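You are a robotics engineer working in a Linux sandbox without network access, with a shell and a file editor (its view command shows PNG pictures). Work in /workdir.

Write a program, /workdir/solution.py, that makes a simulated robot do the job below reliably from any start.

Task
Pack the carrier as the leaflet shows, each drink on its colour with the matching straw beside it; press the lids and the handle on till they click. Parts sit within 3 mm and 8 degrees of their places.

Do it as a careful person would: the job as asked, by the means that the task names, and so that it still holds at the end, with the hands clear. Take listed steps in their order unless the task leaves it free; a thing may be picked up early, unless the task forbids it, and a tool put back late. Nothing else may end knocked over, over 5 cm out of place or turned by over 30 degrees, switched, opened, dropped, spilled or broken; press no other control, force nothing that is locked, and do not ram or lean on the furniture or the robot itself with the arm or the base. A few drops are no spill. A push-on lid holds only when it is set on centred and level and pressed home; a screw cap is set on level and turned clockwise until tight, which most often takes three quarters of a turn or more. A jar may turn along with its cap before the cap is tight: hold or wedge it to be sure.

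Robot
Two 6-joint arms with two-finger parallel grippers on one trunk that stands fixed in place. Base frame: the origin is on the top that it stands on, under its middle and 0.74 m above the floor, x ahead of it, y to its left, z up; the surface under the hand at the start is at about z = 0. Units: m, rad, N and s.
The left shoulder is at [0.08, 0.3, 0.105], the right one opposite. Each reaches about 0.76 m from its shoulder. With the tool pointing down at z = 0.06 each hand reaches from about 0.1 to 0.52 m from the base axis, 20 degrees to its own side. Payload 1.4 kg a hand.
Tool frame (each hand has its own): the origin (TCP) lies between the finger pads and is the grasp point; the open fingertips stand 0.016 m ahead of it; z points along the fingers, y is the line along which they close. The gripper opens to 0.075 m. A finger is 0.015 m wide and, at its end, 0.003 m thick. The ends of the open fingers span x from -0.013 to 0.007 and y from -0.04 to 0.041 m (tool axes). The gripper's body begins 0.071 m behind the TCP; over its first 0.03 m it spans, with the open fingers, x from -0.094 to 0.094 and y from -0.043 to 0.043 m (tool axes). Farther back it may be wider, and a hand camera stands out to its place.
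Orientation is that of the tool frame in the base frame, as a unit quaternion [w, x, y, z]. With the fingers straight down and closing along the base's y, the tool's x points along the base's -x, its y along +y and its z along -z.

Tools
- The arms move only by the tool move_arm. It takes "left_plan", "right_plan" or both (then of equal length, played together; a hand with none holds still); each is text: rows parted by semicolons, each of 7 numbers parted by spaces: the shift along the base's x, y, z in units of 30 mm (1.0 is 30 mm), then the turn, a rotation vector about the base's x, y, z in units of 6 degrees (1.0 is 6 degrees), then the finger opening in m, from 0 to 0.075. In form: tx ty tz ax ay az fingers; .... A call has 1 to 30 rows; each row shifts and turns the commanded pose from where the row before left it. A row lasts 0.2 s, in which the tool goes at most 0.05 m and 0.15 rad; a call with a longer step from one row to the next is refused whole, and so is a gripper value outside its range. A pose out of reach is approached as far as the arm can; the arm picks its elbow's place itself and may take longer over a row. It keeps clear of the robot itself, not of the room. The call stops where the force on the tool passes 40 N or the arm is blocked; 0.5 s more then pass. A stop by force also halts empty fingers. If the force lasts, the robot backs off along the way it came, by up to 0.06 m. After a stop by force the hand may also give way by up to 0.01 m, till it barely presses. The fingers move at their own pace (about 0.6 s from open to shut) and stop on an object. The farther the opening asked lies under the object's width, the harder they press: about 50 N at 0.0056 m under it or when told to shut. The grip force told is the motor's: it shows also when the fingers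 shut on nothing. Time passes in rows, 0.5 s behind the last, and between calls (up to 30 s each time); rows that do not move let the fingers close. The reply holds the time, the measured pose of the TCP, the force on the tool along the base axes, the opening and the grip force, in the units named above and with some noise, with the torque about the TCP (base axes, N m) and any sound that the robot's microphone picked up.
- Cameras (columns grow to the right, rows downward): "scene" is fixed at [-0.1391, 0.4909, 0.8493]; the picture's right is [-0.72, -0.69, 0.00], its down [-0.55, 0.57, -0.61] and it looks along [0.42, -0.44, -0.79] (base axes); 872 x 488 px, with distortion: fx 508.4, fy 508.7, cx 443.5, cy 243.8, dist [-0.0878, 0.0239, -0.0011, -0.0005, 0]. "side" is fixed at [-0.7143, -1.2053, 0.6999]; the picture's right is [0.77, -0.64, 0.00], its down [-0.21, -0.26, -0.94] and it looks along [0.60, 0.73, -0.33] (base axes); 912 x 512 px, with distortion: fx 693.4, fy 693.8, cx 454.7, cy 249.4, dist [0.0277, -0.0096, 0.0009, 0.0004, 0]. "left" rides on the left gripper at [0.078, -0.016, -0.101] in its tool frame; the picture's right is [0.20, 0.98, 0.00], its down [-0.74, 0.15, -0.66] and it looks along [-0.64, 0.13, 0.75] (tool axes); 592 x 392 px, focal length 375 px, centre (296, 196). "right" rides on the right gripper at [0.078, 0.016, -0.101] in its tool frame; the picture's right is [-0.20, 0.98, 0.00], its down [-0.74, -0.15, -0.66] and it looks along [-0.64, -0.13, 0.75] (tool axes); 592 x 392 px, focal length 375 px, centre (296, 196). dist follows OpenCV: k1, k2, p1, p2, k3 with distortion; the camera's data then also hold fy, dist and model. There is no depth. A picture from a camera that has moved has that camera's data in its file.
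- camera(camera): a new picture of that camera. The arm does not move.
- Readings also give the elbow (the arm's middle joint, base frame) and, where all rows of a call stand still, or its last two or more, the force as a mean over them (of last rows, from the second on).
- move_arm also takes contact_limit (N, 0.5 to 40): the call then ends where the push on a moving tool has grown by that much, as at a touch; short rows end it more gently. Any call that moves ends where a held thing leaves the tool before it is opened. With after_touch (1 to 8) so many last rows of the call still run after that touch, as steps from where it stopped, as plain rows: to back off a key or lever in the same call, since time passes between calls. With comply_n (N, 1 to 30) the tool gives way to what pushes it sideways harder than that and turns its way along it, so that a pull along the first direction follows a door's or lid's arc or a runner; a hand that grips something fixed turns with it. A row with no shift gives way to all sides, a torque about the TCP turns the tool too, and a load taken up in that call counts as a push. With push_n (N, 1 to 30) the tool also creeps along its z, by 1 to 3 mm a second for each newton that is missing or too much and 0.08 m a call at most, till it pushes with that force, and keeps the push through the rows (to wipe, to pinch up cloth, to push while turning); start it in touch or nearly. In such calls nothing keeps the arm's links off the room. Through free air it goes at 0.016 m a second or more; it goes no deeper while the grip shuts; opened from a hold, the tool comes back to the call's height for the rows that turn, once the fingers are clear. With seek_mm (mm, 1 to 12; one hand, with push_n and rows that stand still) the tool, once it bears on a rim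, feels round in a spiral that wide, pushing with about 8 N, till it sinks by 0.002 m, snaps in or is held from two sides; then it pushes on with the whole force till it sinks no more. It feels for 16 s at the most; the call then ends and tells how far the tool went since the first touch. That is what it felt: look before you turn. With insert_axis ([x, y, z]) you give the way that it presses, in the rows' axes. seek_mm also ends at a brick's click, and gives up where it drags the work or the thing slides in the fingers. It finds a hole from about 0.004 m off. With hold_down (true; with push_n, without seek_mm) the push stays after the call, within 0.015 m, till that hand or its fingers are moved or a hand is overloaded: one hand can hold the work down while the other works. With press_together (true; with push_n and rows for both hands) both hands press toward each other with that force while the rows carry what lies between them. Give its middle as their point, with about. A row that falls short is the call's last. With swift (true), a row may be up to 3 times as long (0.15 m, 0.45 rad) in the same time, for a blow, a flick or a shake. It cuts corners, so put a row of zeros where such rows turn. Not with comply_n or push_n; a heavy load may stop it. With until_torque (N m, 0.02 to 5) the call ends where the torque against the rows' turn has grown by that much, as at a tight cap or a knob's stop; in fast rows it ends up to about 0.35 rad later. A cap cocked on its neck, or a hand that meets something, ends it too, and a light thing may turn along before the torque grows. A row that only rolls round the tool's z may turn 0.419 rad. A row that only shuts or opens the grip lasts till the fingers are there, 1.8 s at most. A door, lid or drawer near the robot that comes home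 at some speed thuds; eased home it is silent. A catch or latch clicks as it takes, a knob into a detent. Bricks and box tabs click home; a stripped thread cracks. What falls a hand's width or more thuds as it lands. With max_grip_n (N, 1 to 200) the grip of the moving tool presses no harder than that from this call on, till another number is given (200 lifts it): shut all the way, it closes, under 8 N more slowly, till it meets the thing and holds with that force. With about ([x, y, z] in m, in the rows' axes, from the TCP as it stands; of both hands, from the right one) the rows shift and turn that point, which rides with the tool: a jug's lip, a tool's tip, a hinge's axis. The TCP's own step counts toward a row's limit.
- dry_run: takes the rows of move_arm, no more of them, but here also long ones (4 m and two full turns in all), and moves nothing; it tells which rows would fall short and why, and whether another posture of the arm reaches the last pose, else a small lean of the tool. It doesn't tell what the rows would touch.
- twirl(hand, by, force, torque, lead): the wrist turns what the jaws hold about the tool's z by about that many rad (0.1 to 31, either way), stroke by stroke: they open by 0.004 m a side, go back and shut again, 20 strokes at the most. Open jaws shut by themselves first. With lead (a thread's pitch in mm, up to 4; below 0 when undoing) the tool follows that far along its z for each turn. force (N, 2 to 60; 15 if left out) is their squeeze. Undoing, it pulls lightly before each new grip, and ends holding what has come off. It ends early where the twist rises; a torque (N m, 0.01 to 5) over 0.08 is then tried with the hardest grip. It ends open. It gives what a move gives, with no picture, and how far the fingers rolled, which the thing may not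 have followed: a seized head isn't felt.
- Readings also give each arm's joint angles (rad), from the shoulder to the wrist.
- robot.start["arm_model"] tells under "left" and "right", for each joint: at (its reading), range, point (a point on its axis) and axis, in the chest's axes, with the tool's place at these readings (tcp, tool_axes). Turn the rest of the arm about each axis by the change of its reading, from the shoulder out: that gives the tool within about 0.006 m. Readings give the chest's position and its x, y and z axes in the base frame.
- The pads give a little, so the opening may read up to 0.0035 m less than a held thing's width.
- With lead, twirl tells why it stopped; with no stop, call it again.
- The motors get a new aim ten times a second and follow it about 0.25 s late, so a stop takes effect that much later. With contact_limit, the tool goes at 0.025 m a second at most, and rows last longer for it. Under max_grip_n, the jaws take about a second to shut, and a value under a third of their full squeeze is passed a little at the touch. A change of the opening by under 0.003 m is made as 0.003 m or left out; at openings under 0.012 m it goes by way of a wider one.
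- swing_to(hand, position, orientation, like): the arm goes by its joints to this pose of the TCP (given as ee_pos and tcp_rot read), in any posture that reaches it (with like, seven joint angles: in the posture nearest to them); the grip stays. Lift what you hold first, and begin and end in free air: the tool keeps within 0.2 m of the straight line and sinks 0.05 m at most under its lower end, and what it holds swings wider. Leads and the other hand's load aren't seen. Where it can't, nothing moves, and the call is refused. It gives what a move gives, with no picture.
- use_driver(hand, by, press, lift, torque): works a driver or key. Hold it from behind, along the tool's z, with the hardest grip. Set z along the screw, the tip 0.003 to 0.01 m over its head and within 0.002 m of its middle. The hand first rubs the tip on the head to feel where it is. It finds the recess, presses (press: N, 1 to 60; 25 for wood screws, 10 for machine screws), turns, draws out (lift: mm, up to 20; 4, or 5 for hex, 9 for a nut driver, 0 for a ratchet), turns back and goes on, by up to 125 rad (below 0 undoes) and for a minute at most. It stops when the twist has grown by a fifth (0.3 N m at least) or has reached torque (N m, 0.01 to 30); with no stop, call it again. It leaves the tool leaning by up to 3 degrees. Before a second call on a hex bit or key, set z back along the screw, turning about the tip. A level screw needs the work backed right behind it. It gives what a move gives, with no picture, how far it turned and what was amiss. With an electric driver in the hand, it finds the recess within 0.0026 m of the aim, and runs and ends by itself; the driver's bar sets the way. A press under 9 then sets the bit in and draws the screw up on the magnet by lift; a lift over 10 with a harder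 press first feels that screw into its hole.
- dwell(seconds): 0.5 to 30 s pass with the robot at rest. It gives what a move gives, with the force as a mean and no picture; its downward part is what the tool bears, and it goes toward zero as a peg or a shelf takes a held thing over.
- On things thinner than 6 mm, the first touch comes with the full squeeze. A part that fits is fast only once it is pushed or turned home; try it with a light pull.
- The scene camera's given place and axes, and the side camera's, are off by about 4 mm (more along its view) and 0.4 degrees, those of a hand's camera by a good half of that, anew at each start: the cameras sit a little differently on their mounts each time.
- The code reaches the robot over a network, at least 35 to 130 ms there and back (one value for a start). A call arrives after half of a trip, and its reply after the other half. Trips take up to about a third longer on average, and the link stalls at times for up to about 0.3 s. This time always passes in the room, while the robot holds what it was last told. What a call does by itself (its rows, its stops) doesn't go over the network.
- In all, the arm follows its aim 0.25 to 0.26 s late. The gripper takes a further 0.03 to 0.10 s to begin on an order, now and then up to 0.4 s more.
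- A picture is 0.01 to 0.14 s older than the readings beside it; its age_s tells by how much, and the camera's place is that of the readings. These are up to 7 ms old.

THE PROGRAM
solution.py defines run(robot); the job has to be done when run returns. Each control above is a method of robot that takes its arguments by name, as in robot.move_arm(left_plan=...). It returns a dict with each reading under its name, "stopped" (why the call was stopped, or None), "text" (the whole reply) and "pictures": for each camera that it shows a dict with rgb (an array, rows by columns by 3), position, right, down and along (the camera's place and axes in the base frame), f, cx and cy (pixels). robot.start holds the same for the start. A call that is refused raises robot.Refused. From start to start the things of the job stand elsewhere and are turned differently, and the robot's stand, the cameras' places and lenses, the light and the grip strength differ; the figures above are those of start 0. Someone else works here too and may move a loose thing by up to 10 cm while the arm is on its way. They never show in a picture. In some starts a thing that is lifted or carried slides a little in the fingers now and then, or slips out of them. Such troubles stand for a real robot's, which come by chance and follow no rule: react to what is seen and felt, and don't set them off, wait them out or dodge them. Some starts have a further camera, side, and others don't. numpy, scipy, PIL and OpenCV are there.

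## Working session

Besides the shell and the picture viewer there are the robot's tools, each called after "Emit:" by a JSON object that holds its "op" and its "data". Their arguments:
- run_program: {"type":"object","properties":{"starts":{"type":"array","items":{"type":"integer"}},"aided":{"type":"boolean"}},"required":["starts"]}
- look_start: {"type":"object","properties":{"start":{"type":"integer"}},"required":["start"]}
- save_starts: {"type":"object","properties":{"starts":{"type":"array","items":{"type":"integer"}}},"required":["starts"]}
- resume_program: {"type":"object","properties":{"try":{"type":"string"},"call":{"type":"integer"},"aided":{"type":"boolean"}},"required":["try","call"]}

Start 0 reads:
time: 0.0
left_ee_pos: [0.3971, 0.295, 0.1184]
left_tcp_rot: [-0.006, -0.002, 1.0, -0.004]
left_wrist_force: [0.0, 0.9, -0.5]
left_wrist_torque: [0.0, -0.01, 0.03]
left_opening: 0.075
left_gripper_force: 0.0
left_joint angles: [0.009, 0.44, 0.0, 1.314, 1.401, 1.562, 0.012]
left_elbow: [0.1919, 0.2993, 0.344]
right_ee_pos: [0.3988, -0.2961, 0.1257]
right_tcp_rot: [-0.003, 0.004, 1.0, 0.004]
right_wrist_force: [-0.7, -0.2, 0.9]
right_wrist_torque: [0.03, 0.0, -0.03]
right_opening: 0.075
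right_gripper_force: 0.1
right_joint angles: [0.005, 0.443, 0.0, 1.281, 1.424, 1.562, 0.012]
right_elbow: [0.193, -0.299, 0.344]
chest position: [0.0001, -0.0001, 0.105]
chest axes: [[1.0, 0.0, 0.0], [0.0, 1.0, 0.0], [0.0, 0.0, 1.0]]
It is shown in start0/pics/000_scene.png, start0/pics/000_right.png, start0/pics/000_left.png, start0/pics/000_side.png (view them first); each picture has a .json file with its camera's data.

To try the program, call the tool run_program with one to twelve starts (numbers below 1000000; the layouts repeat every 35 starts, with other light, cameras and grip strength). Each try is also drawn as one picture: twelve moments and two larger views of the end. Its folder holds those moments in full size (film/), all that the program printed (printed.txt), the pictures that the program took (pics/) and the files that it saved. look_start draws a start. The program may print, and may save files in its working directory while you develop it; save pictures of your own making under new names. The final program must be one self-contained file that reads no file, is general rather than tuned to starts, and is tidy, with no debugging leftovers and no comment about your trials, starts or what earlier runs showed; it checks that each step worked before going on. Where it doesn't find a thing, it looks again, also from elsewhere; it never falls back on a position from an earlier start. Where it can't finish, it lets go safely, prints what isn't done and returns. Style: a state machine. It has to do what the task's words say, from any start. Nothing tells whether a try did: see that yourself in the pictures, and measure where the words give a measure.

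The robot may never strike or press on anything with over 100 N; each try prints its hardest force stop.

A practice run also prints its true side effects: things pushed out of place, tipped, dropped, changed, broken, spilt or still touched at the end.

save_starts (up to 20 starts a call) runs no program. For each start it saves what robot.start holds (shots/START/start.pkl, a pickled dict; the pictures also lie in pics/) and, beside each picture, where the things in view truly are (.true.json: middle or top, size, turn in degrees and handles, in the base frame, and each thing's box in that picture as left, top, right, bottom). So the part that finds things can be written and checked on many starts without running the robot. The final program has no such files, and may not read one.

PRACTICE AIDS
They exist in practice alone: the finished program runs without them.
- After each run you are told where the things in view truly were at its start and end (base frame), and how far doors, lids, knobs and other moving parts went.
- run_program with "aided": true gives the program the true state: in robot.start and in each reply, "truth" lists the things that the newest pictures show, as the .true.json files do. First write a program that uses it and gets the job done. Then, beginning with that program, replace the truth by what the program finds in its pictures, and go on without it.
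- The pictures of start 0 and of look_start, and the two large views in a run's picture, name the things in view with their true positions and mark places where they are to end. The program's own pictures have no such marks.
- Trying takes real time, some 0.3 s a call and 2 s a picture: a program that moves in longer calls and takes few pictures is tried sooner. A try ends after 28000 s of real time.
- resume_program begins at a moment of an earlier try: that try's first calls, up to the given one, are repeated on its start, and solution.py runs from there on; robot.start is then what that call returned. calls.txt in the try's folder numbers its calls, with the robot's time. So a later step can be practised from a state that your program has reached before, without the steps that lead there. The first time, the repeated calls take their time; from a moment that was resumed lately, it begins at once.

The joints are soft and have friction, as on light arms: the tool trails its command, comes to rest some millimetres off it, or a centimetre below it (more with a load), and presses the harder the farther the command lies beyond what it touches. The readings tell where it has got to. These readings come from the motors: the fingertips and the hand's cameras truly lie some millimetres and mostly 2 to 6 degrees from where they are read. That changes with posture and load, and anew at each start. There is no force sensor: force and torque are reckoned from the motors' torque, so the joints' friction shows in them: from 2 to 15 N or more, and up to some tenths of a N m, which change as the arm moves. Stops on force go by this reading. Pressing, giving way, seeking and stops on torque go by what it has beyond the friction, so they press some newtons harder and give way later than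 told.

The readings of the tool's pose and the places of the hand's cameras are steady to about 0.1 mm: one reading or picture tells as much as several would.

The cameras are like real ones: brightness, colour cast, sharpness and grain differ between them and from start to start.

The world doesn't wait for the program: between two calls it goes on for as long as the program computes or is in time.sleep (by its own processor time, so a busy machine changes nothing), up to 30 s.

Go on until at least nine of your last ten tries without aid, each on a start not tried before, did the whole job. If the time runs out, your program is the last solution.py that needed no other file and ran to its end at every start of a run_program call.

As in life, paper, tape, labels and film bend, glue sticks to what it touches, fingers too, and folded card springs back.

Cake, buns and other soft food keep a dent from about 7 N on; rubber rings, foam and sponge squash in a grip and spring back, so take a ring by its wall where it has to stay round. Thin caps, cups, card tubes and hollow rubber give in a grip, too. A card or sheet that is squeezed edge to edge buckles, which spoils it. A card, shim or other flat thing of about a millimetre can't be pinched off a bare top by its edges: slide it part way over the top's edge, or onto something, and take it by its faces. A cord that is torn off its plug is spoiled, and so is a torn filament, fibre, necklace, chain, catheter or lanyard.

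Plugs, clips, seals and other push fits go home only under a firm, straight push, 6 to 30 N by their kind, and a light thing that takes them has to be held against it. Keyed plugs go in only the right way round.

```bash
cd /workdir; ls -laR . | head -50; nproc; free -g; python3 -c "import numpy, scipy, cv2, PIL; print(numpy.__version__, scipy.__version__, cv2.__version__, PIL.__version__)"; python3 --version
```

```text
.:
total 16
drwxr-xr-x  4 agent agent 4096 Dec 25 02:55 .
drwxr-xr-x 22 root  root  4096 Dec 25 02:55 ..
drwxr-xr-x  2 agent agent 4096 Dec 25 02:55 pics
drwxr-xr-x  3 agent agent 4096 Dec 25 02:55 start0

./pics:
total 8
drwxr-xr-x 2 agent agent 4096 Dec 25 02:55 .
drwxr-xr-x 4 agent agent 4096 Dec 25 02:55 ..

./start0:
total 12
drwxr-xr-x 3 agent agent 4096 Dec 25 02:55 .
drwxr-xr-x 4 agent agent 4096 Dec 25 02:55 ..
drwxr-xr-x 2 agent agent 4096 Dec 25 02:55 pics

./start0/pics:
total 2096
drwxr-xr-x 2 agent agent   4096 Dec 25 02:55 .
drwxr-xr-x 3 agent agent   4096 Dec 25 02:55 ..
-rw-r--r-- 1 agent agent    198 Jan  1  1970 000_left.json
-rw-r--r-- 1 agent agent 369201 Jan  1  1970 000_left.png
-rw-r--r-- 1 agent agent    198 Jan  1  1970 000_right.json
-rw-r--r-- 1 agent agent 341675 Jan  1  1970 000_right.png
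-rw-r--r-- 1 agent agent    280 Jan  1  1970 000_scene.json
-rw-r--r-- 1 agent agent 669048 Jan  1  1970 000_scene.png
-rw-r--r-- 1 agent agent    276 Jan  1  1970 000_side.json
-rw-r--r-- 1 agent agent 731363 Jan  1  1970 000_side.png
2
               total        used        free      shared  buff/cache   available
Mem:               3           0           3           0           0           3
Swap:              0           0           0
2.3.5 1.16.1 4.12.0 12.3.0
Python 3.13.15
```

View /workdir/start0/pics/000_scene.png

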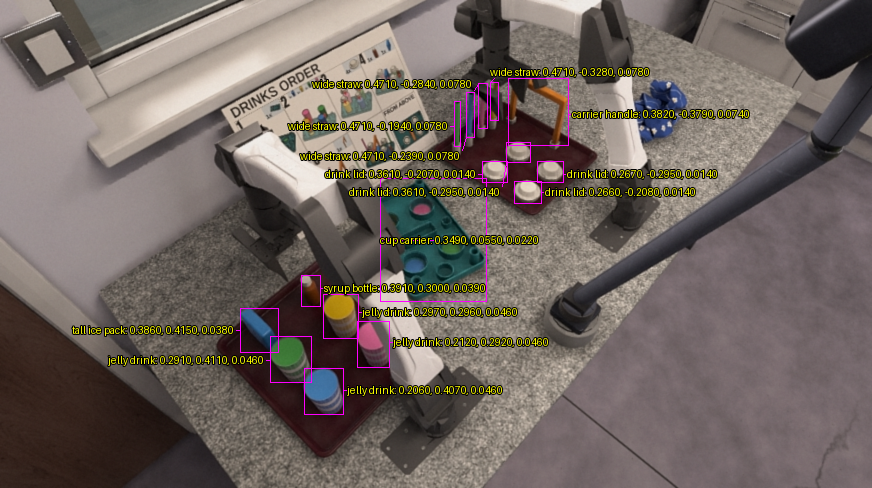

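View /workdir/start0/pics/000_right.png

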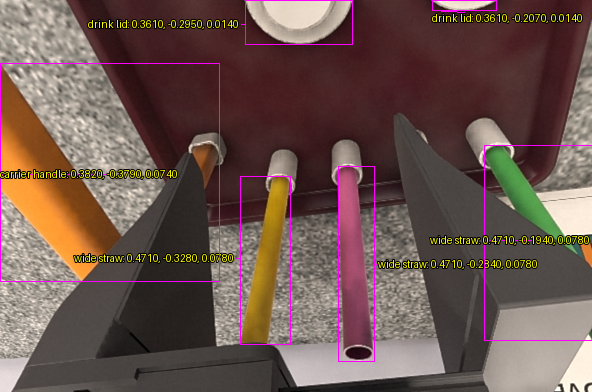

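View /workdir/start0/pics/000_left.png

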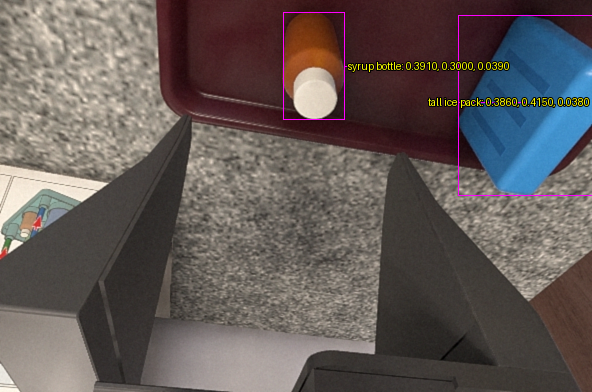

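View /workdir/start0/pics/000_side.png

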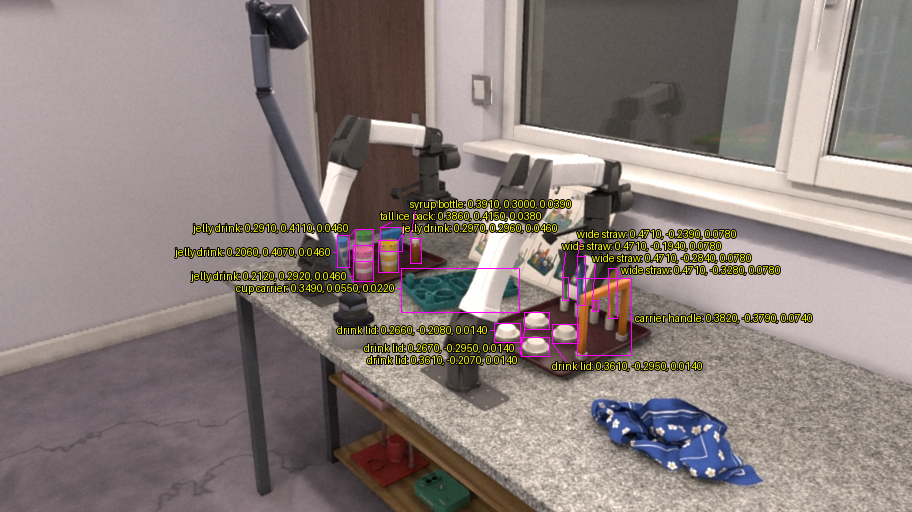

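Emit:
{"op": "save_starts", "data": {"starts": [0,1,2,3,4,5,6,7,8,9,10,11,12,13,14,15,16,17,18,19]}}

```text
shots/0: start.pkl, pics/000_scene.true.json, pics/000_right.true.json, pics/000_left.true.json, pics/000_side.true.json
shots/1: start.pkl, pics/000_scene.true.json, pics/000_right.true.json, pics/000_left.true.json, pics/000_side.true.json
shots/2: start.pkl, pics/000_scene.true.json, pics/000_right.true.json, pics/000_left.true.json, pics/000_side.true.json
shots/3: start.pkl, pics/000_scene.true.json, pics/000_right.true.json, pics/000_left.true.json, pics/000_side.true.json
shots/4: start.pkl, pics/000_scene.true.json, pics/000_right.true.json, pics/000_left.true.json, pics/000_side.true.json
shots/5: start.pkl, pics/000_scene.true.json, pics/000_right.true.json, pics/000_left.true.json, pics/000_side.true.json
shots/6: start.pkl, pics/000_scene.true.json, pics/000_right.true.json, pics/000_left.true.json, pics/000_side.true.json
shots/7: start.pkl, pics/000_scene.true.json, pics/000_right.true.json, pics/000_left.true.json, pics/000_side.true.json
shots/8: start.pkl, pics/000_scene.true.json, pics/000_right.true.json, pics/000_left.true.json, pics/000_side.true.json
shots/9: start.pkl, pics/000_scene.true.json, pics/000_right.true.json, pics/000_left.true.json, pics/000_side.true.json
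shots/10: start.pkl, pics/000_scene.true.json, pics/000_right.true.json, pics/000_left.true.json, pics/000_side.true.json
shots/11: start.pkl, pics/000_scene.true.json, pics/000_right.true.json, pics/000_left.true.json, pics/000_side.true.json
shots/12: start.pkl, pics/000_scene.true.json, pics/000_right.true.json, pics/000_left.true.json, pics/000_side.true.json
shots/13: start.pkl, pics/000_scene.true.json, pics/000_right.true.json, pics/000_left.true.json, pics/000_side.true.json
start 14: the simulator could not run this start; take another
shots/15: start.pkl, pics/000_scene.true.json, pics/000_right.true.json, pics/000_left.true.json, pics/000_side.true.json
shots/16: start.pkl, pics/000_scene.true.json, pics/000_right.true.json, pics/000_left.true.json, pics/000_side.true.json
shots/17: start.pkl, pics/000_scene.true.json, pics/000_right.true.json, pics/000_left.true.json, pics/000_side.true.json
shots/18: start.pkl, pics/000_scene.true.json, pics/000_right.true.json, pics/000_left.true.json, pics/000_side.true.json
shots/19: start.pkl, pics/000_scene.true.json, pics/000_right.true.json, pics/000_left.true.json, pics/000_side.true.json
```

```bash
cd /workdir; cat start0/pics/*.json; ls -R shots | head -40
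```

```text
{"position": [0.3202, 0.2785, 0.2209], "right": [-0.2081, 0.978, -0.0053], "down": [0.7472, 0.1625, 0.6445], "along": [0.6311, 0.1301, -0.7647], "f": 374.8, "cx": 296.0, "cy": 196.0, "age_s": 0.028}{"position": [0.3204, -0.2799, 0.2271], "right": [0.2087, 0.978, 0.0085], "down": [0.7431, -0.1642, 0.6487], "along": [0.6358, -0.1291, -0.761], "f": 374.8, "cx": 296.0, "cy": 196.0, "age_s": 0.055}{"position": [-0.1391, 0.4909, 0.8493], "right": [-0.7213, -0.6926, 0.0], "down": [-0.5501, 0.5729, -0.6076], "along": [0.4208, -0.4382, -0.7943], "f": 508.4, "cx": 443.5, "cy": 243.8, "fy": 508.7, "dist": [-0.0878, 0.0239, -0.0011, -0.0005, 0], "model": "radial", "age_s": 0.083}{"position": [-0.7143, -1.2053, 0.6999], "right": [0.769, -0.6392, 0.0], "down": [-0.2123, -0.2554, -0.9433], "along": [0.603, 0.7254, -0.3321], "f": 693.4, "cx": 454.7, "cy": 249.4, "fy": 693.8, "dist": [0.0277, -0.0096, 0.0009, 0.0004, 0], "model": "radial", "age_s": 0.126}shots:
0
1
10
11
12
13
15
16
17
18
19
2
3
4
5
6
7
8
9

shots/0:
pics
start.pkl

shots/0/pics:
000_left.json
000_left.png
000_left.true.json
000_right.json
000_right.png
000_right.true.json
000_scene.json
000_scene.png
000_scene.true.json
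000_side.json
000_side.png
000_side.true.json

shots/1:
```

Emit:
{"op": "save_starts", "data": {"starts": [20,21,22,23,24,25,26,27,28,29,30,31,32,33,34,49]}}

```text
shots/20: start.pkl, pics/000_scene.true.json, pics/000_right.true.json, pics/000_left.true.json, pics/000_side.true.json
shots/21: start.pkl, pics/000_scene.true.json, pics/000_right.true.json, pics/000_left.true.json, pics/000_side.true.json
shots/22: start.pkl, pics/000_scene.true.json, pics/000_right.true.json, pics/000_left.true.json, pics/000_side.true.json
shots/23: start.pkl, pics/000_scene.true.json, pics/000_right.true.json, pics/000_left.true.json, pics/000_side.true.json
shots/24: start.pkl, pics/000_scene.true.json, pics/000_right.true.json, pics/000_left.true.json, pics/000_side.true.json
shots/25: start.pkl, pics/000_scene.true.json, pics/000_right.true.json, pics/000_left.true.json, pics/000_side.true.json
shots/26: start.pkl, pics/000_scene.true.json, pics/000_right.true.json, pics/000_left.true.json, pics/000_side.true.json
shots/27: start.pkl, pics/000_scene.true.json, pics/000_right.true.json, pics/000_left.true.json, pics/000_side.true.json
shots/28: start.pkl, pics/000_scene.true.json, pics/000_right.true.json, pics/000_left.true.json, pics/000_side.true.json
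shots/29: start.pkl, pics/000_scene.true.json, pics/000_right.true.json, pics/000_left.true.json, pics/000_side.true.json
shots/30: start.pkl, pics/000_scene.true.json, pics/000_right.true.json, pics/000_left.true.json, pics/000_side.true.json
shots/31: start.pkl, pics/000_scene.true.json, pics/000_right.true.json, pics/000_left.true.json, pics/000_side.true.json
shots/32: start.pkl, pics/000_scene.true.json, pics/000_right.true.json, pics/000_left.true.json, pics/000_side.true.json
shots/33: start.pkl, pics/000_scene.true.json, pics/000_right.true.json, pics/000_left.true.json, pics/000_side.true.json
shots/34: start.pkl, pics/000_scene.true.json, pics/000_right.true.json, pics/000_left.true.json, pics/000_side.true.json
shots/49: start.pkl, pics/000_scene.true.json, pics/000_right.true.json, pics/000_left.true.json, pics/000_side.true.json
```

```bash
cd /workdir; cat shots/0/pics/000_scene.true.json; echo; python3 -c "
import pickle
s=pickle.load(open('shots/0/start.pkl','rb'))
for k,v in s.items():
    if k=='pictures':
        for c,p in v.items(): print(c,{a:(b if a!='rgb' else b.shape) for a,b in p.items()})
    else: print(k,repr(v))
"
```

```text
{"time_s": 0.0, "things": [{"name": "cup carrier", "centre": [0.349, 0.055, 0.022], "size": [0.262, 0.172, 0.043], "yaw": 165.0, "tilt": 0, "foot_top_z": [0.0, 0.043], "box": [380, 178, 486, 301]}, {"name": "jelly drink", "centre": [0.212, 0.292, 0.046], "size": [0.054, 0.054, 0.085], "yaw": -87.0, "tilt": 0, "foot_top_z": [0.003, 0.088], "box": [357, 321, 389, 367]}, {"name": "wide straw", "centre": [0.471, -0.284, 0.078], "size": [0.012, 0.012, 0.15], "yaw": -89.0, "tilt": 0, "foot_top_z": [0.003, 0.153], "box": [478, 83, 487, 128]}, {"name": "jelly drink", "centre": [0.291, 0.411, 0.046], "size": [0.054, 0.054, 0.085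], "yaw": -87.0, "tilt": 0, "foot_top_z": [0.003, 0.088], "box": [270, 336, 311, 382]}, {"name": "wide straw", "centre": [0.471, -0.194, 0.078], "size": [0.012, 0.012, 0.15], "yaw": -89.0, "tilt": 0, "foot_top_z": [0.003, 0.153], "box": [454, 101, 460, 146]}, {"name": "jelly drink", "centre": [0.297, 0.296, 0.046], "size": [0.054, 0.054, 0.085], "yaw": -87.0, "tilt": 0, "foot_top_z": [0.003, 0.088], "box": [323, 294, 358, 338]}, {"name": "wide straw", "centre": [0.471, -0.328, 0.078], "size": [0.012, 0.012, 0.15], "yaw": -89.0, "tilt": 0, "foot_top_z": [0.003, 0.153], "box": [490, 82, 498, 120]}, {"name": "jelly drink", "centre": [0.206, 0.407, 0.046], "size": [0.054, 0.054, 0.085], "yaw": -87.0, "tilt": 0, "foot_top_z": [0.003, 0.088], "box": [304, 368, 343, 414]}, {"name": "wide straw", "centre": [0.471, -0.239, 0.078], "size": [0.012, 0.012, 0.15], "yaw": -90.0, "tilt": 0, "foot_top_z": [0.003, 0.153], "box": [466, 92, 474, 137]}, {"name": "tall ice pack", "centre": [0.386, 0.415, 0.038], "size": [0.022, 0.07, 0.07], "yaw": -87.0, "tilt": 0, "foot_top_z": [0.003, 0.073], "box": [240, 308, 278, 352]}, {"name": "syrup bottle", "centre": [0.391, 0.3, 0.039], "size": [0.028, 0.028, 0.072], "yaw": -87.0, "tilt": 0, "foot_top_z": [0.003, 0.075], "box": [301, 275, 320, 306]}, {"name": "drink lid", "centre": [0.266, -0.208, 0.014], "size": [0.06, 0.06, 0.022], "yaw": -90.0, "tilt": 0, "foot_top_z": [0.003, 0.025], "box": [514, 181, 541, 203]}, {"name": "drink lid", "centre": [0.267, -0.295, 0.014], "size": [0.06, 0.06, 0.022], "yaw": -90.0, "tilt": 0, "foot_top_z": [0.003, 0.025], "box": [537, 161, 563, 182]}, {"name": "drink lid", "centre": [0.361, -0.207, 0.014], "size": [0.06, 0.06, 0.022], "yaw": -89.0, "tilt": 0, "foot_top_z": [0.003, 0.025], "box": [482, 161, 507, 182]},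 {"name": "drink lid", "centre": [0.361, -0.295, 0.014], "size": [0.06, 0.06, 0.022], "yaw": -90.0, "tilt": 0, "foot_top_z": [0.003, 0.025], "box": [506, 142, 530, 162]}, {"name": "carrier handle", "centre": [0.382, -0.379, 0.074], "size": [0.018, 0.15, 0.142], "yaw": -90.0, "tilt": 0, "foot_top_z": [0.003, 0.145], "box": [508, 78, 568, 145]}]}
stopped None
text 'time: 0.0\nleft_ee_pos: [0.3971, 0.295, 0.1184]\nleft_tcp_rot: [-0.006, -0.002, 1.0, -0.004]\nleft_wrist_force: [0.0, 0.9, -0.5]\nleft_wrist_torque: [0.0, -0.01, 0.03]\nleft_opening: 0.075\nleft_gripper_force: 0.0\nleft_joint angles: [0.009, 0.44, 0.0, 1.314, 1.401, 1.562, 0.012]\nleft_elbow: [0.1919, 0.2993, 0.344]\nright_ee_pos: [0.3988, -0.2961, 0.1257]\nright_tcp_rot: [-0.003, 0.004, 1.0, 0.004]\nright_wrist_force: [-0.7, -0.2, 0.9]\nright_wrist_torque: [0.03, 0.0, -0.03]\nright_opening: 0.075\nright_gripper_force: 0.1\nright_joint angles: [0.005, 0.443, 0.0, 1.281, 1.424, 1.562, 0.012]\nright_elbow: [0.193, -0.299, 0.344]\nchest position: [0.0001, -0.0001, 0.105]\nchest axes: [[1.0, 0.0, 0.0], [0.0, 1.0, 0.0], [0.0, 0.0, 1.0]]'
time 0.0
left_ee_pos [0.3971, 0.295, 0.1184]
left_tcp_rot [-0.006, -0.002, 1.0, -0.004]
left_wrist_force [0.0, 0.9, -0.5]
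left_wrist_torque [0.0, -0.01, 0.03]
left_opening 0.075
left_gripper_force 0.0
left_joint angles [0.009, 0.44, 0.0, 1.314, 1.401, 1.562, 0.012]
left_elbow [0.1919, 0.2993, 0.344]
right_ee_pos [0.3988, -0.2961, 0.1257]
right_tcp_rot [-0.003, 0.004, 1.0, 0.004]
right_wrist_force [-0.7, -0.2, 0.9]
right_wrist_torque [0.03, 0.0, -0.03]
right_opening 0.075
right_gripper_force 0.1
right_joint angles [0.005, 0.443, 0.0, 1.281, 1.424, 1.562, 0.012]
right_elbow [0.193, -0.299, 0.344]
chest position [0.0001, -0.0001, 0.105]
chest axes [[1.0, 0.0, 0.0], [0.0, 1.0, 0.0], [0.0, 0.0, 1.0]]
scene {'position': array([-0.1391,  0.4909,  0.8493]), 'right': array([-0.7213, -0.6926,  0.    ]), 'down': array([-0.5501,  0.5729, -0.6076]), 'along': array([ 0.4208, -0.4382, -0.7943]), 'f': 508.4, 'cx': 443.5, 'cy': 243.8, 'fy': 508.7, 'dist': array([-0.0878,  0.0239, -0.0011, -0.0005,  0.    ]), 'model': 'radial', 'age_s': 0.083, 'rgb': (488, 872, 3)}
right {'position': array([ 0.3204, -0.2799,  0.2271]), 'right': array([0.2087, 0.978 , 0.0085]), 'down': array([ 0.7431, -0.1642,  0.6487]), 'along': array([ 0.6358, -0.1291, -0.761 ]), 'f': 374.8, 'cx': 296.0, 'cy': 196.0, 'age_s': 0.055, 'rgb': (392, 592, 3)}
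left {'position': array([0.3202, 0.2785, 0.2209]), 'right': array([-0.2081,  0.978 , -0.0053]), 'down': array([0.7472, 0.1625, 0.6445]), 'along': array([ 0.6311,  0.1301, -0.7647]), 'f': 374.8, 'cx': 296.0, 'cy': 196.0, 'age_s': 0.028, 'rgb': (392, 592, 3)}
side {'position': array([-0.7143, -1.2053,  0.6999]), 'right': array([ 0.769 , -0.6392,  0.    ]), 'down': array([-0.2123, -0.2554, -0.9433]), 'along': array([ 0.603 ,  0.7254, -0.3321]), 'f': 693.4, 'cx': 454.7, 'cy': 249.4, 'fy': 693.8, 'dist': array([ 0.0277, -0.0096,  0.0009,  0.0004,  0.    ]), 'model': 'radial', 'age_s': 0.126, 'rgb': (512, 912, 3)}
arm_model {'left': {'at': [0.00855, 0.43982, 0.0, 1.31388, 1.40063, 1.5612, 0.01257], 'range': [[-2.58309, 3.01942], [-1.53589, 2.05949], [0.0, 0.0], [0.03491, 3.05433], [-1.53589, 1.53589], [0.03491, 3.10669], [-2.05949, 2.05949]], 'point': [[0.06, 0.3, -0.0409], [0.08, 0.2998, 0.0], [0.08, 0.2998, 0.0], [0.1924, 0.2988, 0.2389], [0.4442, 0.2967, 0.2534], [0.4828, 0.2964, 0.1789], [0.4428, 0.2964, 0.1441]], 'axis': [[0.0, 0.0, -1.0], [0.0086, 1.0, 0.0], [0.0, 0.0, 0.0], [0.0086, 1.0, 0.0], [0.0086, 1.0, 0.0], [0.9999, -0.0086, -0.0128], [0.0129, 0.0095, 0.9999]], 'slides': [False, False, False, False, False, False, False], 'tcp': [0.3971, 0.295, 0.0136], 'tool_axes': [[-0.9999, -0.004, 0.0129], [-0.0041, 0.9999, -0.0094], [-0.0129, -0.0095, -0.9999]]}, 'right': {'at': [0.00559, 0.44262, 0.0, 1.28125, 1.42471, 1.5612, 0.01239], 'range': [[-2.58309, 3.01942], [-1.53589, 2.05949], [0.0, 0.0], [0.03491, 3.05433], [-1.53589, 1.53589], [0.03491, 3.10669], [-2.05949, 2.05949]], 'point': [[0.06, -0.3, -0.0409], [0.08, -0.2999, 0.0], [0.08, -0.2999, 0.0], [0.193, -0.2992, 0.2386], [0.4443, -0.2978, 0.2606], [0.4833, -0.2976, 0.1863], [0.4436, -0.2975, 0.1513]], 'axis': [[0.0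, 0.0, 1.0], [-0.0056, 1.0, 0.0], [0.0, 0.0, 0.0], [-0.0056, 1.0, 0.0], [-0.0056, 1.0, 0.0], [-1.0, -0.0056, 0.0068], [-0.0069, 0.0096, -0.9999]], 'slides': [False, False, False, False, False, False, False], 'tcp': [0.3987, -0.296, 0.0206], 'tool_axes': [[-1.0, 0.0068, 0.0069], [0.0069, 0.9999, 0.0095], [-0.0069, 0.0096, -0.9999]]}}
```

View /workdir/shots/0/pics/000_scene.png

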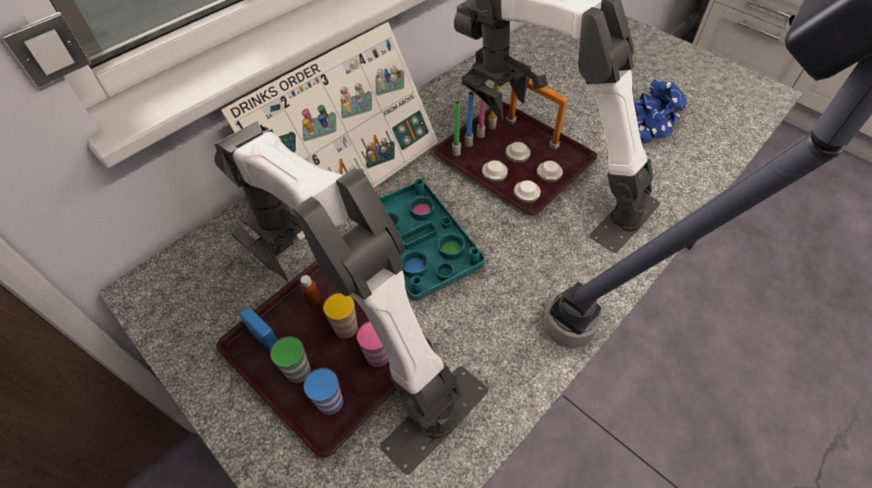

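```bash
cd /workdir; mkdir -p view; cat > mont.py <<'E'
import sys, cv2, numpy as np
def mont(files, out, cols=2, scale=1.0, labels=None):
    ims=[]
    for i,f in enumerate(files):
        im=cv2.imread(f) if isinstance(f,str) else f
        if scale!=1: im=cv2.resize(im,None,fx=scale,fy=scale,interpolation=cv2.INTER_AREA if scale<1 else cv2.INTER_CUBIC)
        im=im.copy()
        cv2.putText(im,labels[i] if labels else (f[-34:] if isinstance(f,str) else str(i)),(4,14),cv2.FONT_HERSHEY_SIMPLEX,0.45,(0,255,255),1)
        ims.append(im)
    h=max(i.shape[0] for i in ims); w=max(i.shape[1] for i in ims)
    rows=(len(ims)+cols-1)//cols
    M=np.zeros((rows*h,cols*w,3),np.uint8)
    for k,im in enumerate(ims):
        M[(k//cols)*h:(k//cols)*h+im.shape[0],(k%cols)*w:(k%cols)*w+im.shape[1]]=im
    cv2.imwrite(out,M)
if __name__=='__main__':
    mont(sys.argv[4:],sys.argv[1],int(sys.argv[2]),float(sys.argv[3]))
E
python3 mont.py view/m1.png 2 1 shots/{1,2,3,4,5,6}/pics/000_scene.png
python3 - <<'E'
import json,glob,pickle
for s in list(range(35))+[49]:
    try: th={}
    except: pass
    try:
        things=json.load(open(f'/workdir/shots/{s}/pics/000_scene.true.json'))['things']
    except Exception as e: print(s,'none'); continue
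    st=pickle.load(open(f'/workdir/shots/{s}/start.pkl','rb'))
    from collections import Counter
    c=Counter(t['name'] for t in things)
    car=[t for t in things if t['name']=='cup carrier']
    print(s, list(st['pictures']), st['pictures']['scene']['position'], st['pictures']['scene']['rgb'].shape, car[0]['centre'],car[0]['size'],car[0]['yaw'], dict(c))
E
```

```text
0 ['scene', 'right', 'left', 'side'] [-0.1391  0.4909  0.8493] (488, 872, 3) [0.349, 0.055, 0.022] [0.262, 0.172, 0.043] 165.0 {'cup carrier': 1, 'jelly drink': 4, 'wide straw': 4, 'tall ice pack': 1, 'syrup bottle': 1, 'drink lid': 4, 'carrier handle': 1}
1 ['scene', 'right', 'left', 'side'] [-0.4246  0.6939  1.538 ] (488, 872, 3) [0.394, 0.045, 0.022] [0.262, 0.172, 0.043] -87.0 {'cup carrier': 1, 'jelly drink': 4, 'wide straw': 4, 'tall ice pack': 1, 'syrup bottle': 1, 'drink lid': 4, 'carrier handle': 1}
2 ['scene', 'right', 'left', 'side'] [-0.0934  0.0112  0.6278] (488, 872, 3) [0.342, 0.084, 0.022] [0.262, 0.172, 0.043] 171.0 {'cup carrier': 1, 'jelly drink': 4, 'wide straw': 4, 'tall ice pack': 1, 'syrup bottle': 1, 'drink lid': 4, 'carrier handle': 1}
3 ['scene', 'right', 'left', 'side'] [-0.285   1.2589  1.3888] (488, 872, 3) [0.355, 0.246, 0.022] [0.262, 0.172, 0.043] -165.0 {'cup carrier': 1, 'jelly drink': 4, 'wide straw': 4, 'tall ice pack': 1, 'syrup bottle': 1, 'drink lid': 4, 'carrier handle': 1}
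4 ['scene', 'right', 'left', 'side'] [-0.3175 -0.9968  1.3004] (488, 872, 3) [0.363, 0.083, 0.022] [0.262, 0.172, 0.043] -96.0 {'cup carrier': 1, 'jelly drink': 4, 'wide straw': 4, 'tall ice pack': 1, 'syrup bottle': 1, 'drink lid': 4, 'carrier handle': 1}
5 ['scene', 'right', 'left', 'side'] [ 0.0385 -0.333   0.9399] (488, 872, 3) [0.352, 0.197, 0.022] [0.262, 0.172, 0.043] -176.0 {'cup carrier': 1, 'jelly drink': 4, 'wide straw': 4, 'tall ice pack': 1, 'syrup bottle': 1, 'drink lid': 4, 'carrier handle': 1}
6 ['scene', 'right', 'left', 'side'] [-0.3973 -1.3064  0.9857] (488, 872, 3) [0.352, -0.038, 0.022] [0.262, 0.172, 0.043] -93.0 {'cup carrier': 1, 'jelly drink': 4, 'wide straw': 4, 'tall ice pack': 1, 'syrup bottle': 1, 'drink lid': 4, 'carrier handle': 1}
7 ['scene', 'right', 'left', 'side'] [0.6946 0.5885 0.9103] (488, 872, 3) [0.335, 0.224, 0.022] [0.262, 0.172, 0.043] -85.0 {'cup carrier': 1, 'jelly drink': 4, 'wide straw': 4, 'tall ice pack': 1, 'syrup bottle': 1, 'drink lid': 4, 'carrier handle': 1}
8 ['scene', 'right', 'left', 'side'] [-0.1014  0.6039  0.7372] (488, 872, 3) [0.356, -0.001, 0.022] [0.262, 0.172, 0.043] -92.0 {'cup carrier': 1, 'jelly drink': 4, 'wide straw': 4, 'tall ice pack': 1, 'syrup bottle': 1, 'drink lid': 4, 'carrier handle': 1}
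9 ['scene', 'right', 'left', 'side'] [-0.4249  0.9185  1.4403] (488, 872, 3) [0.366, 0.069, 0.022] [0.262, 0.172, 0.043] -79.0 {'cup carrier': 1, 'jelly drink': 4, 'wide straw': 4, 'tall ice pack': 1, 'syrup bottle': 1, 'drink lid': 4, 'carrier handle': 1}
10 ['scene', 'right', 'left', 'side'] [0.1817 0.9679 0.7139] (488, 872, 3) [0.347, 0.224, 0.022] [0.262, 0.172, 0.043] -96.0 {'cup carrier': 1, 'jelly drink': 4, 'wide straw': 4, 'tall ice pack': 1, 'syrup bottle': 1, 'drink lid': 4, 'carrier handle': 1}
11 ['scene', 'right', 'left', 'side'] [0.7121 0.6059 0.8923] (488, 872, 3) [0.321, 0.181, 0.022] [0.262, 0.172, 0.043] 167.0 {'cup carrier': 1, 'jelly drink': 4, 'wide straw': 4, 'tall ice pack': 1, 'syrup bottle': 1, 'drink lid': 4, 'carrier handle': 1}
12 ['scene', 'right', 'left', 'side'] [-0.3038  1.151   1.4185] (488, 872, 3) [0.325, 0.199, 0.022] [0.262, 0.172, 0.043] -176.0 {'cup carrier': 1, 'jelly drink': 4, 'wide straw': 4, 'tall ice pack': 1, 'syrup bottle': 1, 'drink lid': 4, 'carrier handle': 1}
13 ['scene', 'right', 'left', 'side'] [-0.0207  1.8985  1.5051] (488, 872, 3) [0.386, 0.226, 0.022] [0.262, 0.172, 0.043] -87.0 {'cup carrier': 1, 'jelly drink': 4, 'wide straw': 4, 'tall ice pack': 1, 'syrup bottle': 1, 'drink lid': 4, 'carrier handle': 1}
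14 none
15 ['scene', 'right', 'left', 'side'] [-0.9326 -1.1523  1.532 ] (488, 872, 3) [0.335, 0.055, 0.022] [0.262, 0.172, 0.043] -174.0 {'cup carrier': 1, 'jelly drink': 4, 'wide straw': 4, 'tall ice pack': 1, 'syrup bottle': 1, 'drink lid': 4, 'carrier handle': 1}
16 ['scene', 'right', 'left', 'side'] [ 0.2986 -0.4199  0.9155] (488, 872, 3) [0.347, 0.208, 0.022] [0.262, 0.172, 0.043] -89.0 {'cup carrier': 1, 'jelly drink': 4, 'wide straw': 4, 'tall ice pack': 1, 'syrup bottle': 1, 'drink lid': 4, 'carrier handle': 1}
17 ['scene', 'right', 'left', 'side'] [-0.1553  0.3891  0.8517] (488, 872, 3) [0.378, -0.077, 0.022] [0.262, 0.172, 0.043] -105.0 {'cup carrier': 1, 'jelly drink': 4, 'wide straw': 4, 'tall ice pack': 1, 'syrup bottle': 1, 'drink lid': 4, 'carrier handle': 1}
18 ['scene', 'right', 'left', 'side'] [-0.2121  0.8595  1.1917] (488, 872, 3) [0.354, 0.221, 0.022] [0.262, 0.172, 0.043] 76.0 {'cup carrier': 1, 'jelly drink': 4, 'wide straw': 4, 'tall ice pack': 1, 'syrup bottle': 1, 'drink lid': 4, 'carrier handle': 1}
19 ['scene', 'right', 'left', 'side'] [-0.2929 -0.6939  1.0082] (488, 872, 3) [0.36, 0.08, 0.022] [0.262, 0.172, 0.043] 176.0 {'cup carrier': 1, 'jelly drink': 4, 'wide straw': 4, 'tall ice pack': 1, 'syrup bottle': 1, 'drink lid': 4, 'carrier handle': 1}
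20 ['scene', 'right', 'left', 'side'] [-0.3325  1.2967  1.288 ] (488, 872, 3) [0.333, 0.191, 0.022] [0.262, 0.172, 0.043] -6.0 {'cup carrier': 1, 'jelly drink': 4, 'wide straw': 4, 'tall ice pack': 1, 'syrup bottle': 1, 'drink lid': 4, 'carrier handle': 1}
21 ['scene', 'right', 'left', 'side'] [-0.2354  1.1612  1.4298] (488, 872, 3) [0.353, 0.205, 0.022] [0.262, 0.172, 0.043] -90.0 {'cup carrier': 1, 'jelly drink': 4, 'wide straw': 4, 'tall ice pack': 1, 'syrup bottle': 1, 'drink lid': 4, 'carrier handle': 1}
22 ['scene', 'right', 'left', 'side'] [-0.2702 -0.3502  0.7409] (488, 872, 3) [0.376, 0.202, 0.022] [0.262, 0.172, 0.043] -89.0 {'cup carrier': 1, 'jelly drink': 4, 'wide straw': 4, 'tall ice pack': 1, 'syrup bottle': 1, 'drink lid': 4, 'carrier handle': 1}
23 ['scene', 'right', 'left', 'side'] [-0.4083  1.15    1.3885] (488, 872, 3) [0.369, 0.212, 0.022] [0.262, 0.172, 0.043] 102.0 {'cup carrier': 1, 'jelly drink': 4, 'wide straw': 4, 'tall ice pack': 1, 'syrup bottle': 1, 'drink lid': 4, 'carrier handle': 1}
24 ['scene', 'right', 'left', 'side'] [ 0.4066 -0.429   0.8925] (488, 872, 3) [0.33, 0.185, 0.022] [0.262, 0.172, 0.043] -10.0 {'cup carrier': 1, 'jelly drink': 4, 'wide straw': 4, 'tall ice pack': 1, 'syrup bottle': 1, 'drink lid': 4, 'carrier handle': 1}
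25 ['scene', 'right', 'left', 'side'] [-0.3609  0.629   1.0902] (488, 872, 3) [0.315, 0.067, 0.022] [0.262, 0.172, 0.043] 16.0 {'cup carrier': 1, 'jelly drink': 4, 'wide straw': 4, 'tall ice pack': 1, 'syrup bottle': 1, 'drink lid': 4, 'carrier handle': 1}
26 ['scene', 'right', 'left', 'side'] [-0.1411  0.6083  0.7212] (488, 872, 3) [0.343, 0.023, 0.022] [0.262, 0.172, 0.043] 94.0 {'cup carrier': 1, 'jelly drink': 4, 'wide straw': 4, 'tall ice pack': 1, 'syrup bottle': 1, 'drink lid': 4, 'carrier handle': 1}
27 ['scene', 'right', 'left', 'side'] [-0.3181  0.6987  1.0313] (488, 872, 3) [0.37, 0.012, 0.022] [0.262, 0.172, 0.043] -82.0 {'cup carrier': 1, 'jelly drink': 4, 'wide straw': 4, 'tall ice pack': 1, 'syrup bottle': 1, 'drink lid': 4, 'carrier handle': 1}
28 ['scene', 'right', 'left', 'side'] [-0.8317  1.4703  1.5766] (488, 872, 3) [0.369, 0.219, 0.022] [0.262, 0.172, 0.043] -101.0 {'cup carrier': 1, 'jelly drink': 4, 'wide straw': 4, 'tall ice pack': 1, 'syrup bottle': 1, 'drink lid': 4, 'carrier handle': 1}
29 ['scene', 'right', 'left', 'side'] [-0.0067  0.4924  0.909 ] (488, 872, 3) [0.33, 0.047, 0.022] [0.262, 0.172, 0.043] 39.0 {'cup carrier': 1, 'jelly drink': 4, 'wide straw': 4, 'tall ice pack': 1, 'syrup bottle': 1, 'drink lid': 4, 'carrier handle': 1}
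30 ['scene', 'right', 'left', 'side'] [-0.638  -0.8963  1.213 ] (488, 872, 3) [0.332, -0.005, 0.022] [0.262, 0.172, 0.043] -20.0 {'cup carrier': 1, 'jelly drink': 4, 'wide straw': 4, 'tall ice pack': 1, 'syrup bottle': 1, 'drink lid': 4, 'carrier handle': 1}
31 ['scene', 'right', 'left', 'side'] [-0.2922  1.2757  1.3456] (488, 872, 3) [0.325, 0.198, 0.022] [0.262, 0.172, 0.043] 178.0 {'cup carrier': 1, 'jelly drink': 4, 'wide straw': 4, 'tall ice pack': 1, 'syrup bottle': 1, 'drink lid': 4, 'carrier handle': 1}
32 ['scene', 'right', 'left', 'side'] [-0.3031  0.7572  1.1974] (488, 872, 3) [0.318, 0.233, 0.022] [0.262, 0.172, 0.043] -7.0 {'cup carrier': 1, 'jelly drink': 4, 'wide straw': 4, 'tall ice pack': 1, 'syrup bottle': 1, 'drink lid': 4, 'carrier handle': 1}
33 ['scene', 'right', 'left', 'side'] [-0.4221 -0.9706  1.3113] (488, 872, 3) [0.322, 0.051, 0.022] [0.262, 0.172, 0.043] 171.0 {'cup carrier': 1, 'jelly drink': 4, 'wide straw': 4, 'tall ice pack': 1, 'syrup bottle': 1, 'drink lid': 4, 'carrier handle': 1}
34 ['scene', 'right', 'left', 'side'] [-0.4198  1.1892  1.3673] (488, 872, 3) [0.319, 0.194, 0.022] [0.262, 0.172, 0.043] 175.0 {'cup carrier': 1, 'jelly drink': 4, 'wide straw': 4, 'tall ice pack': 1, 'syrup bottle': 1, 'drink lid': 4, 'carrier handle': 1}
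49 ['scene', 'right', 'left', 'side'] [-0.5416  0.9892  1.1903] (488, 872, 3) [0.366, -0.016, 0.022] [0.262, 0.172, 0.043] 72.0 {'cup carrier': 1, 'jelly drink': 4, 'wide straw': 4, 'tall ice pack': 1, 'syrup bottle': 1, 'drink lid': 4, 'carrier handle': 1}
```

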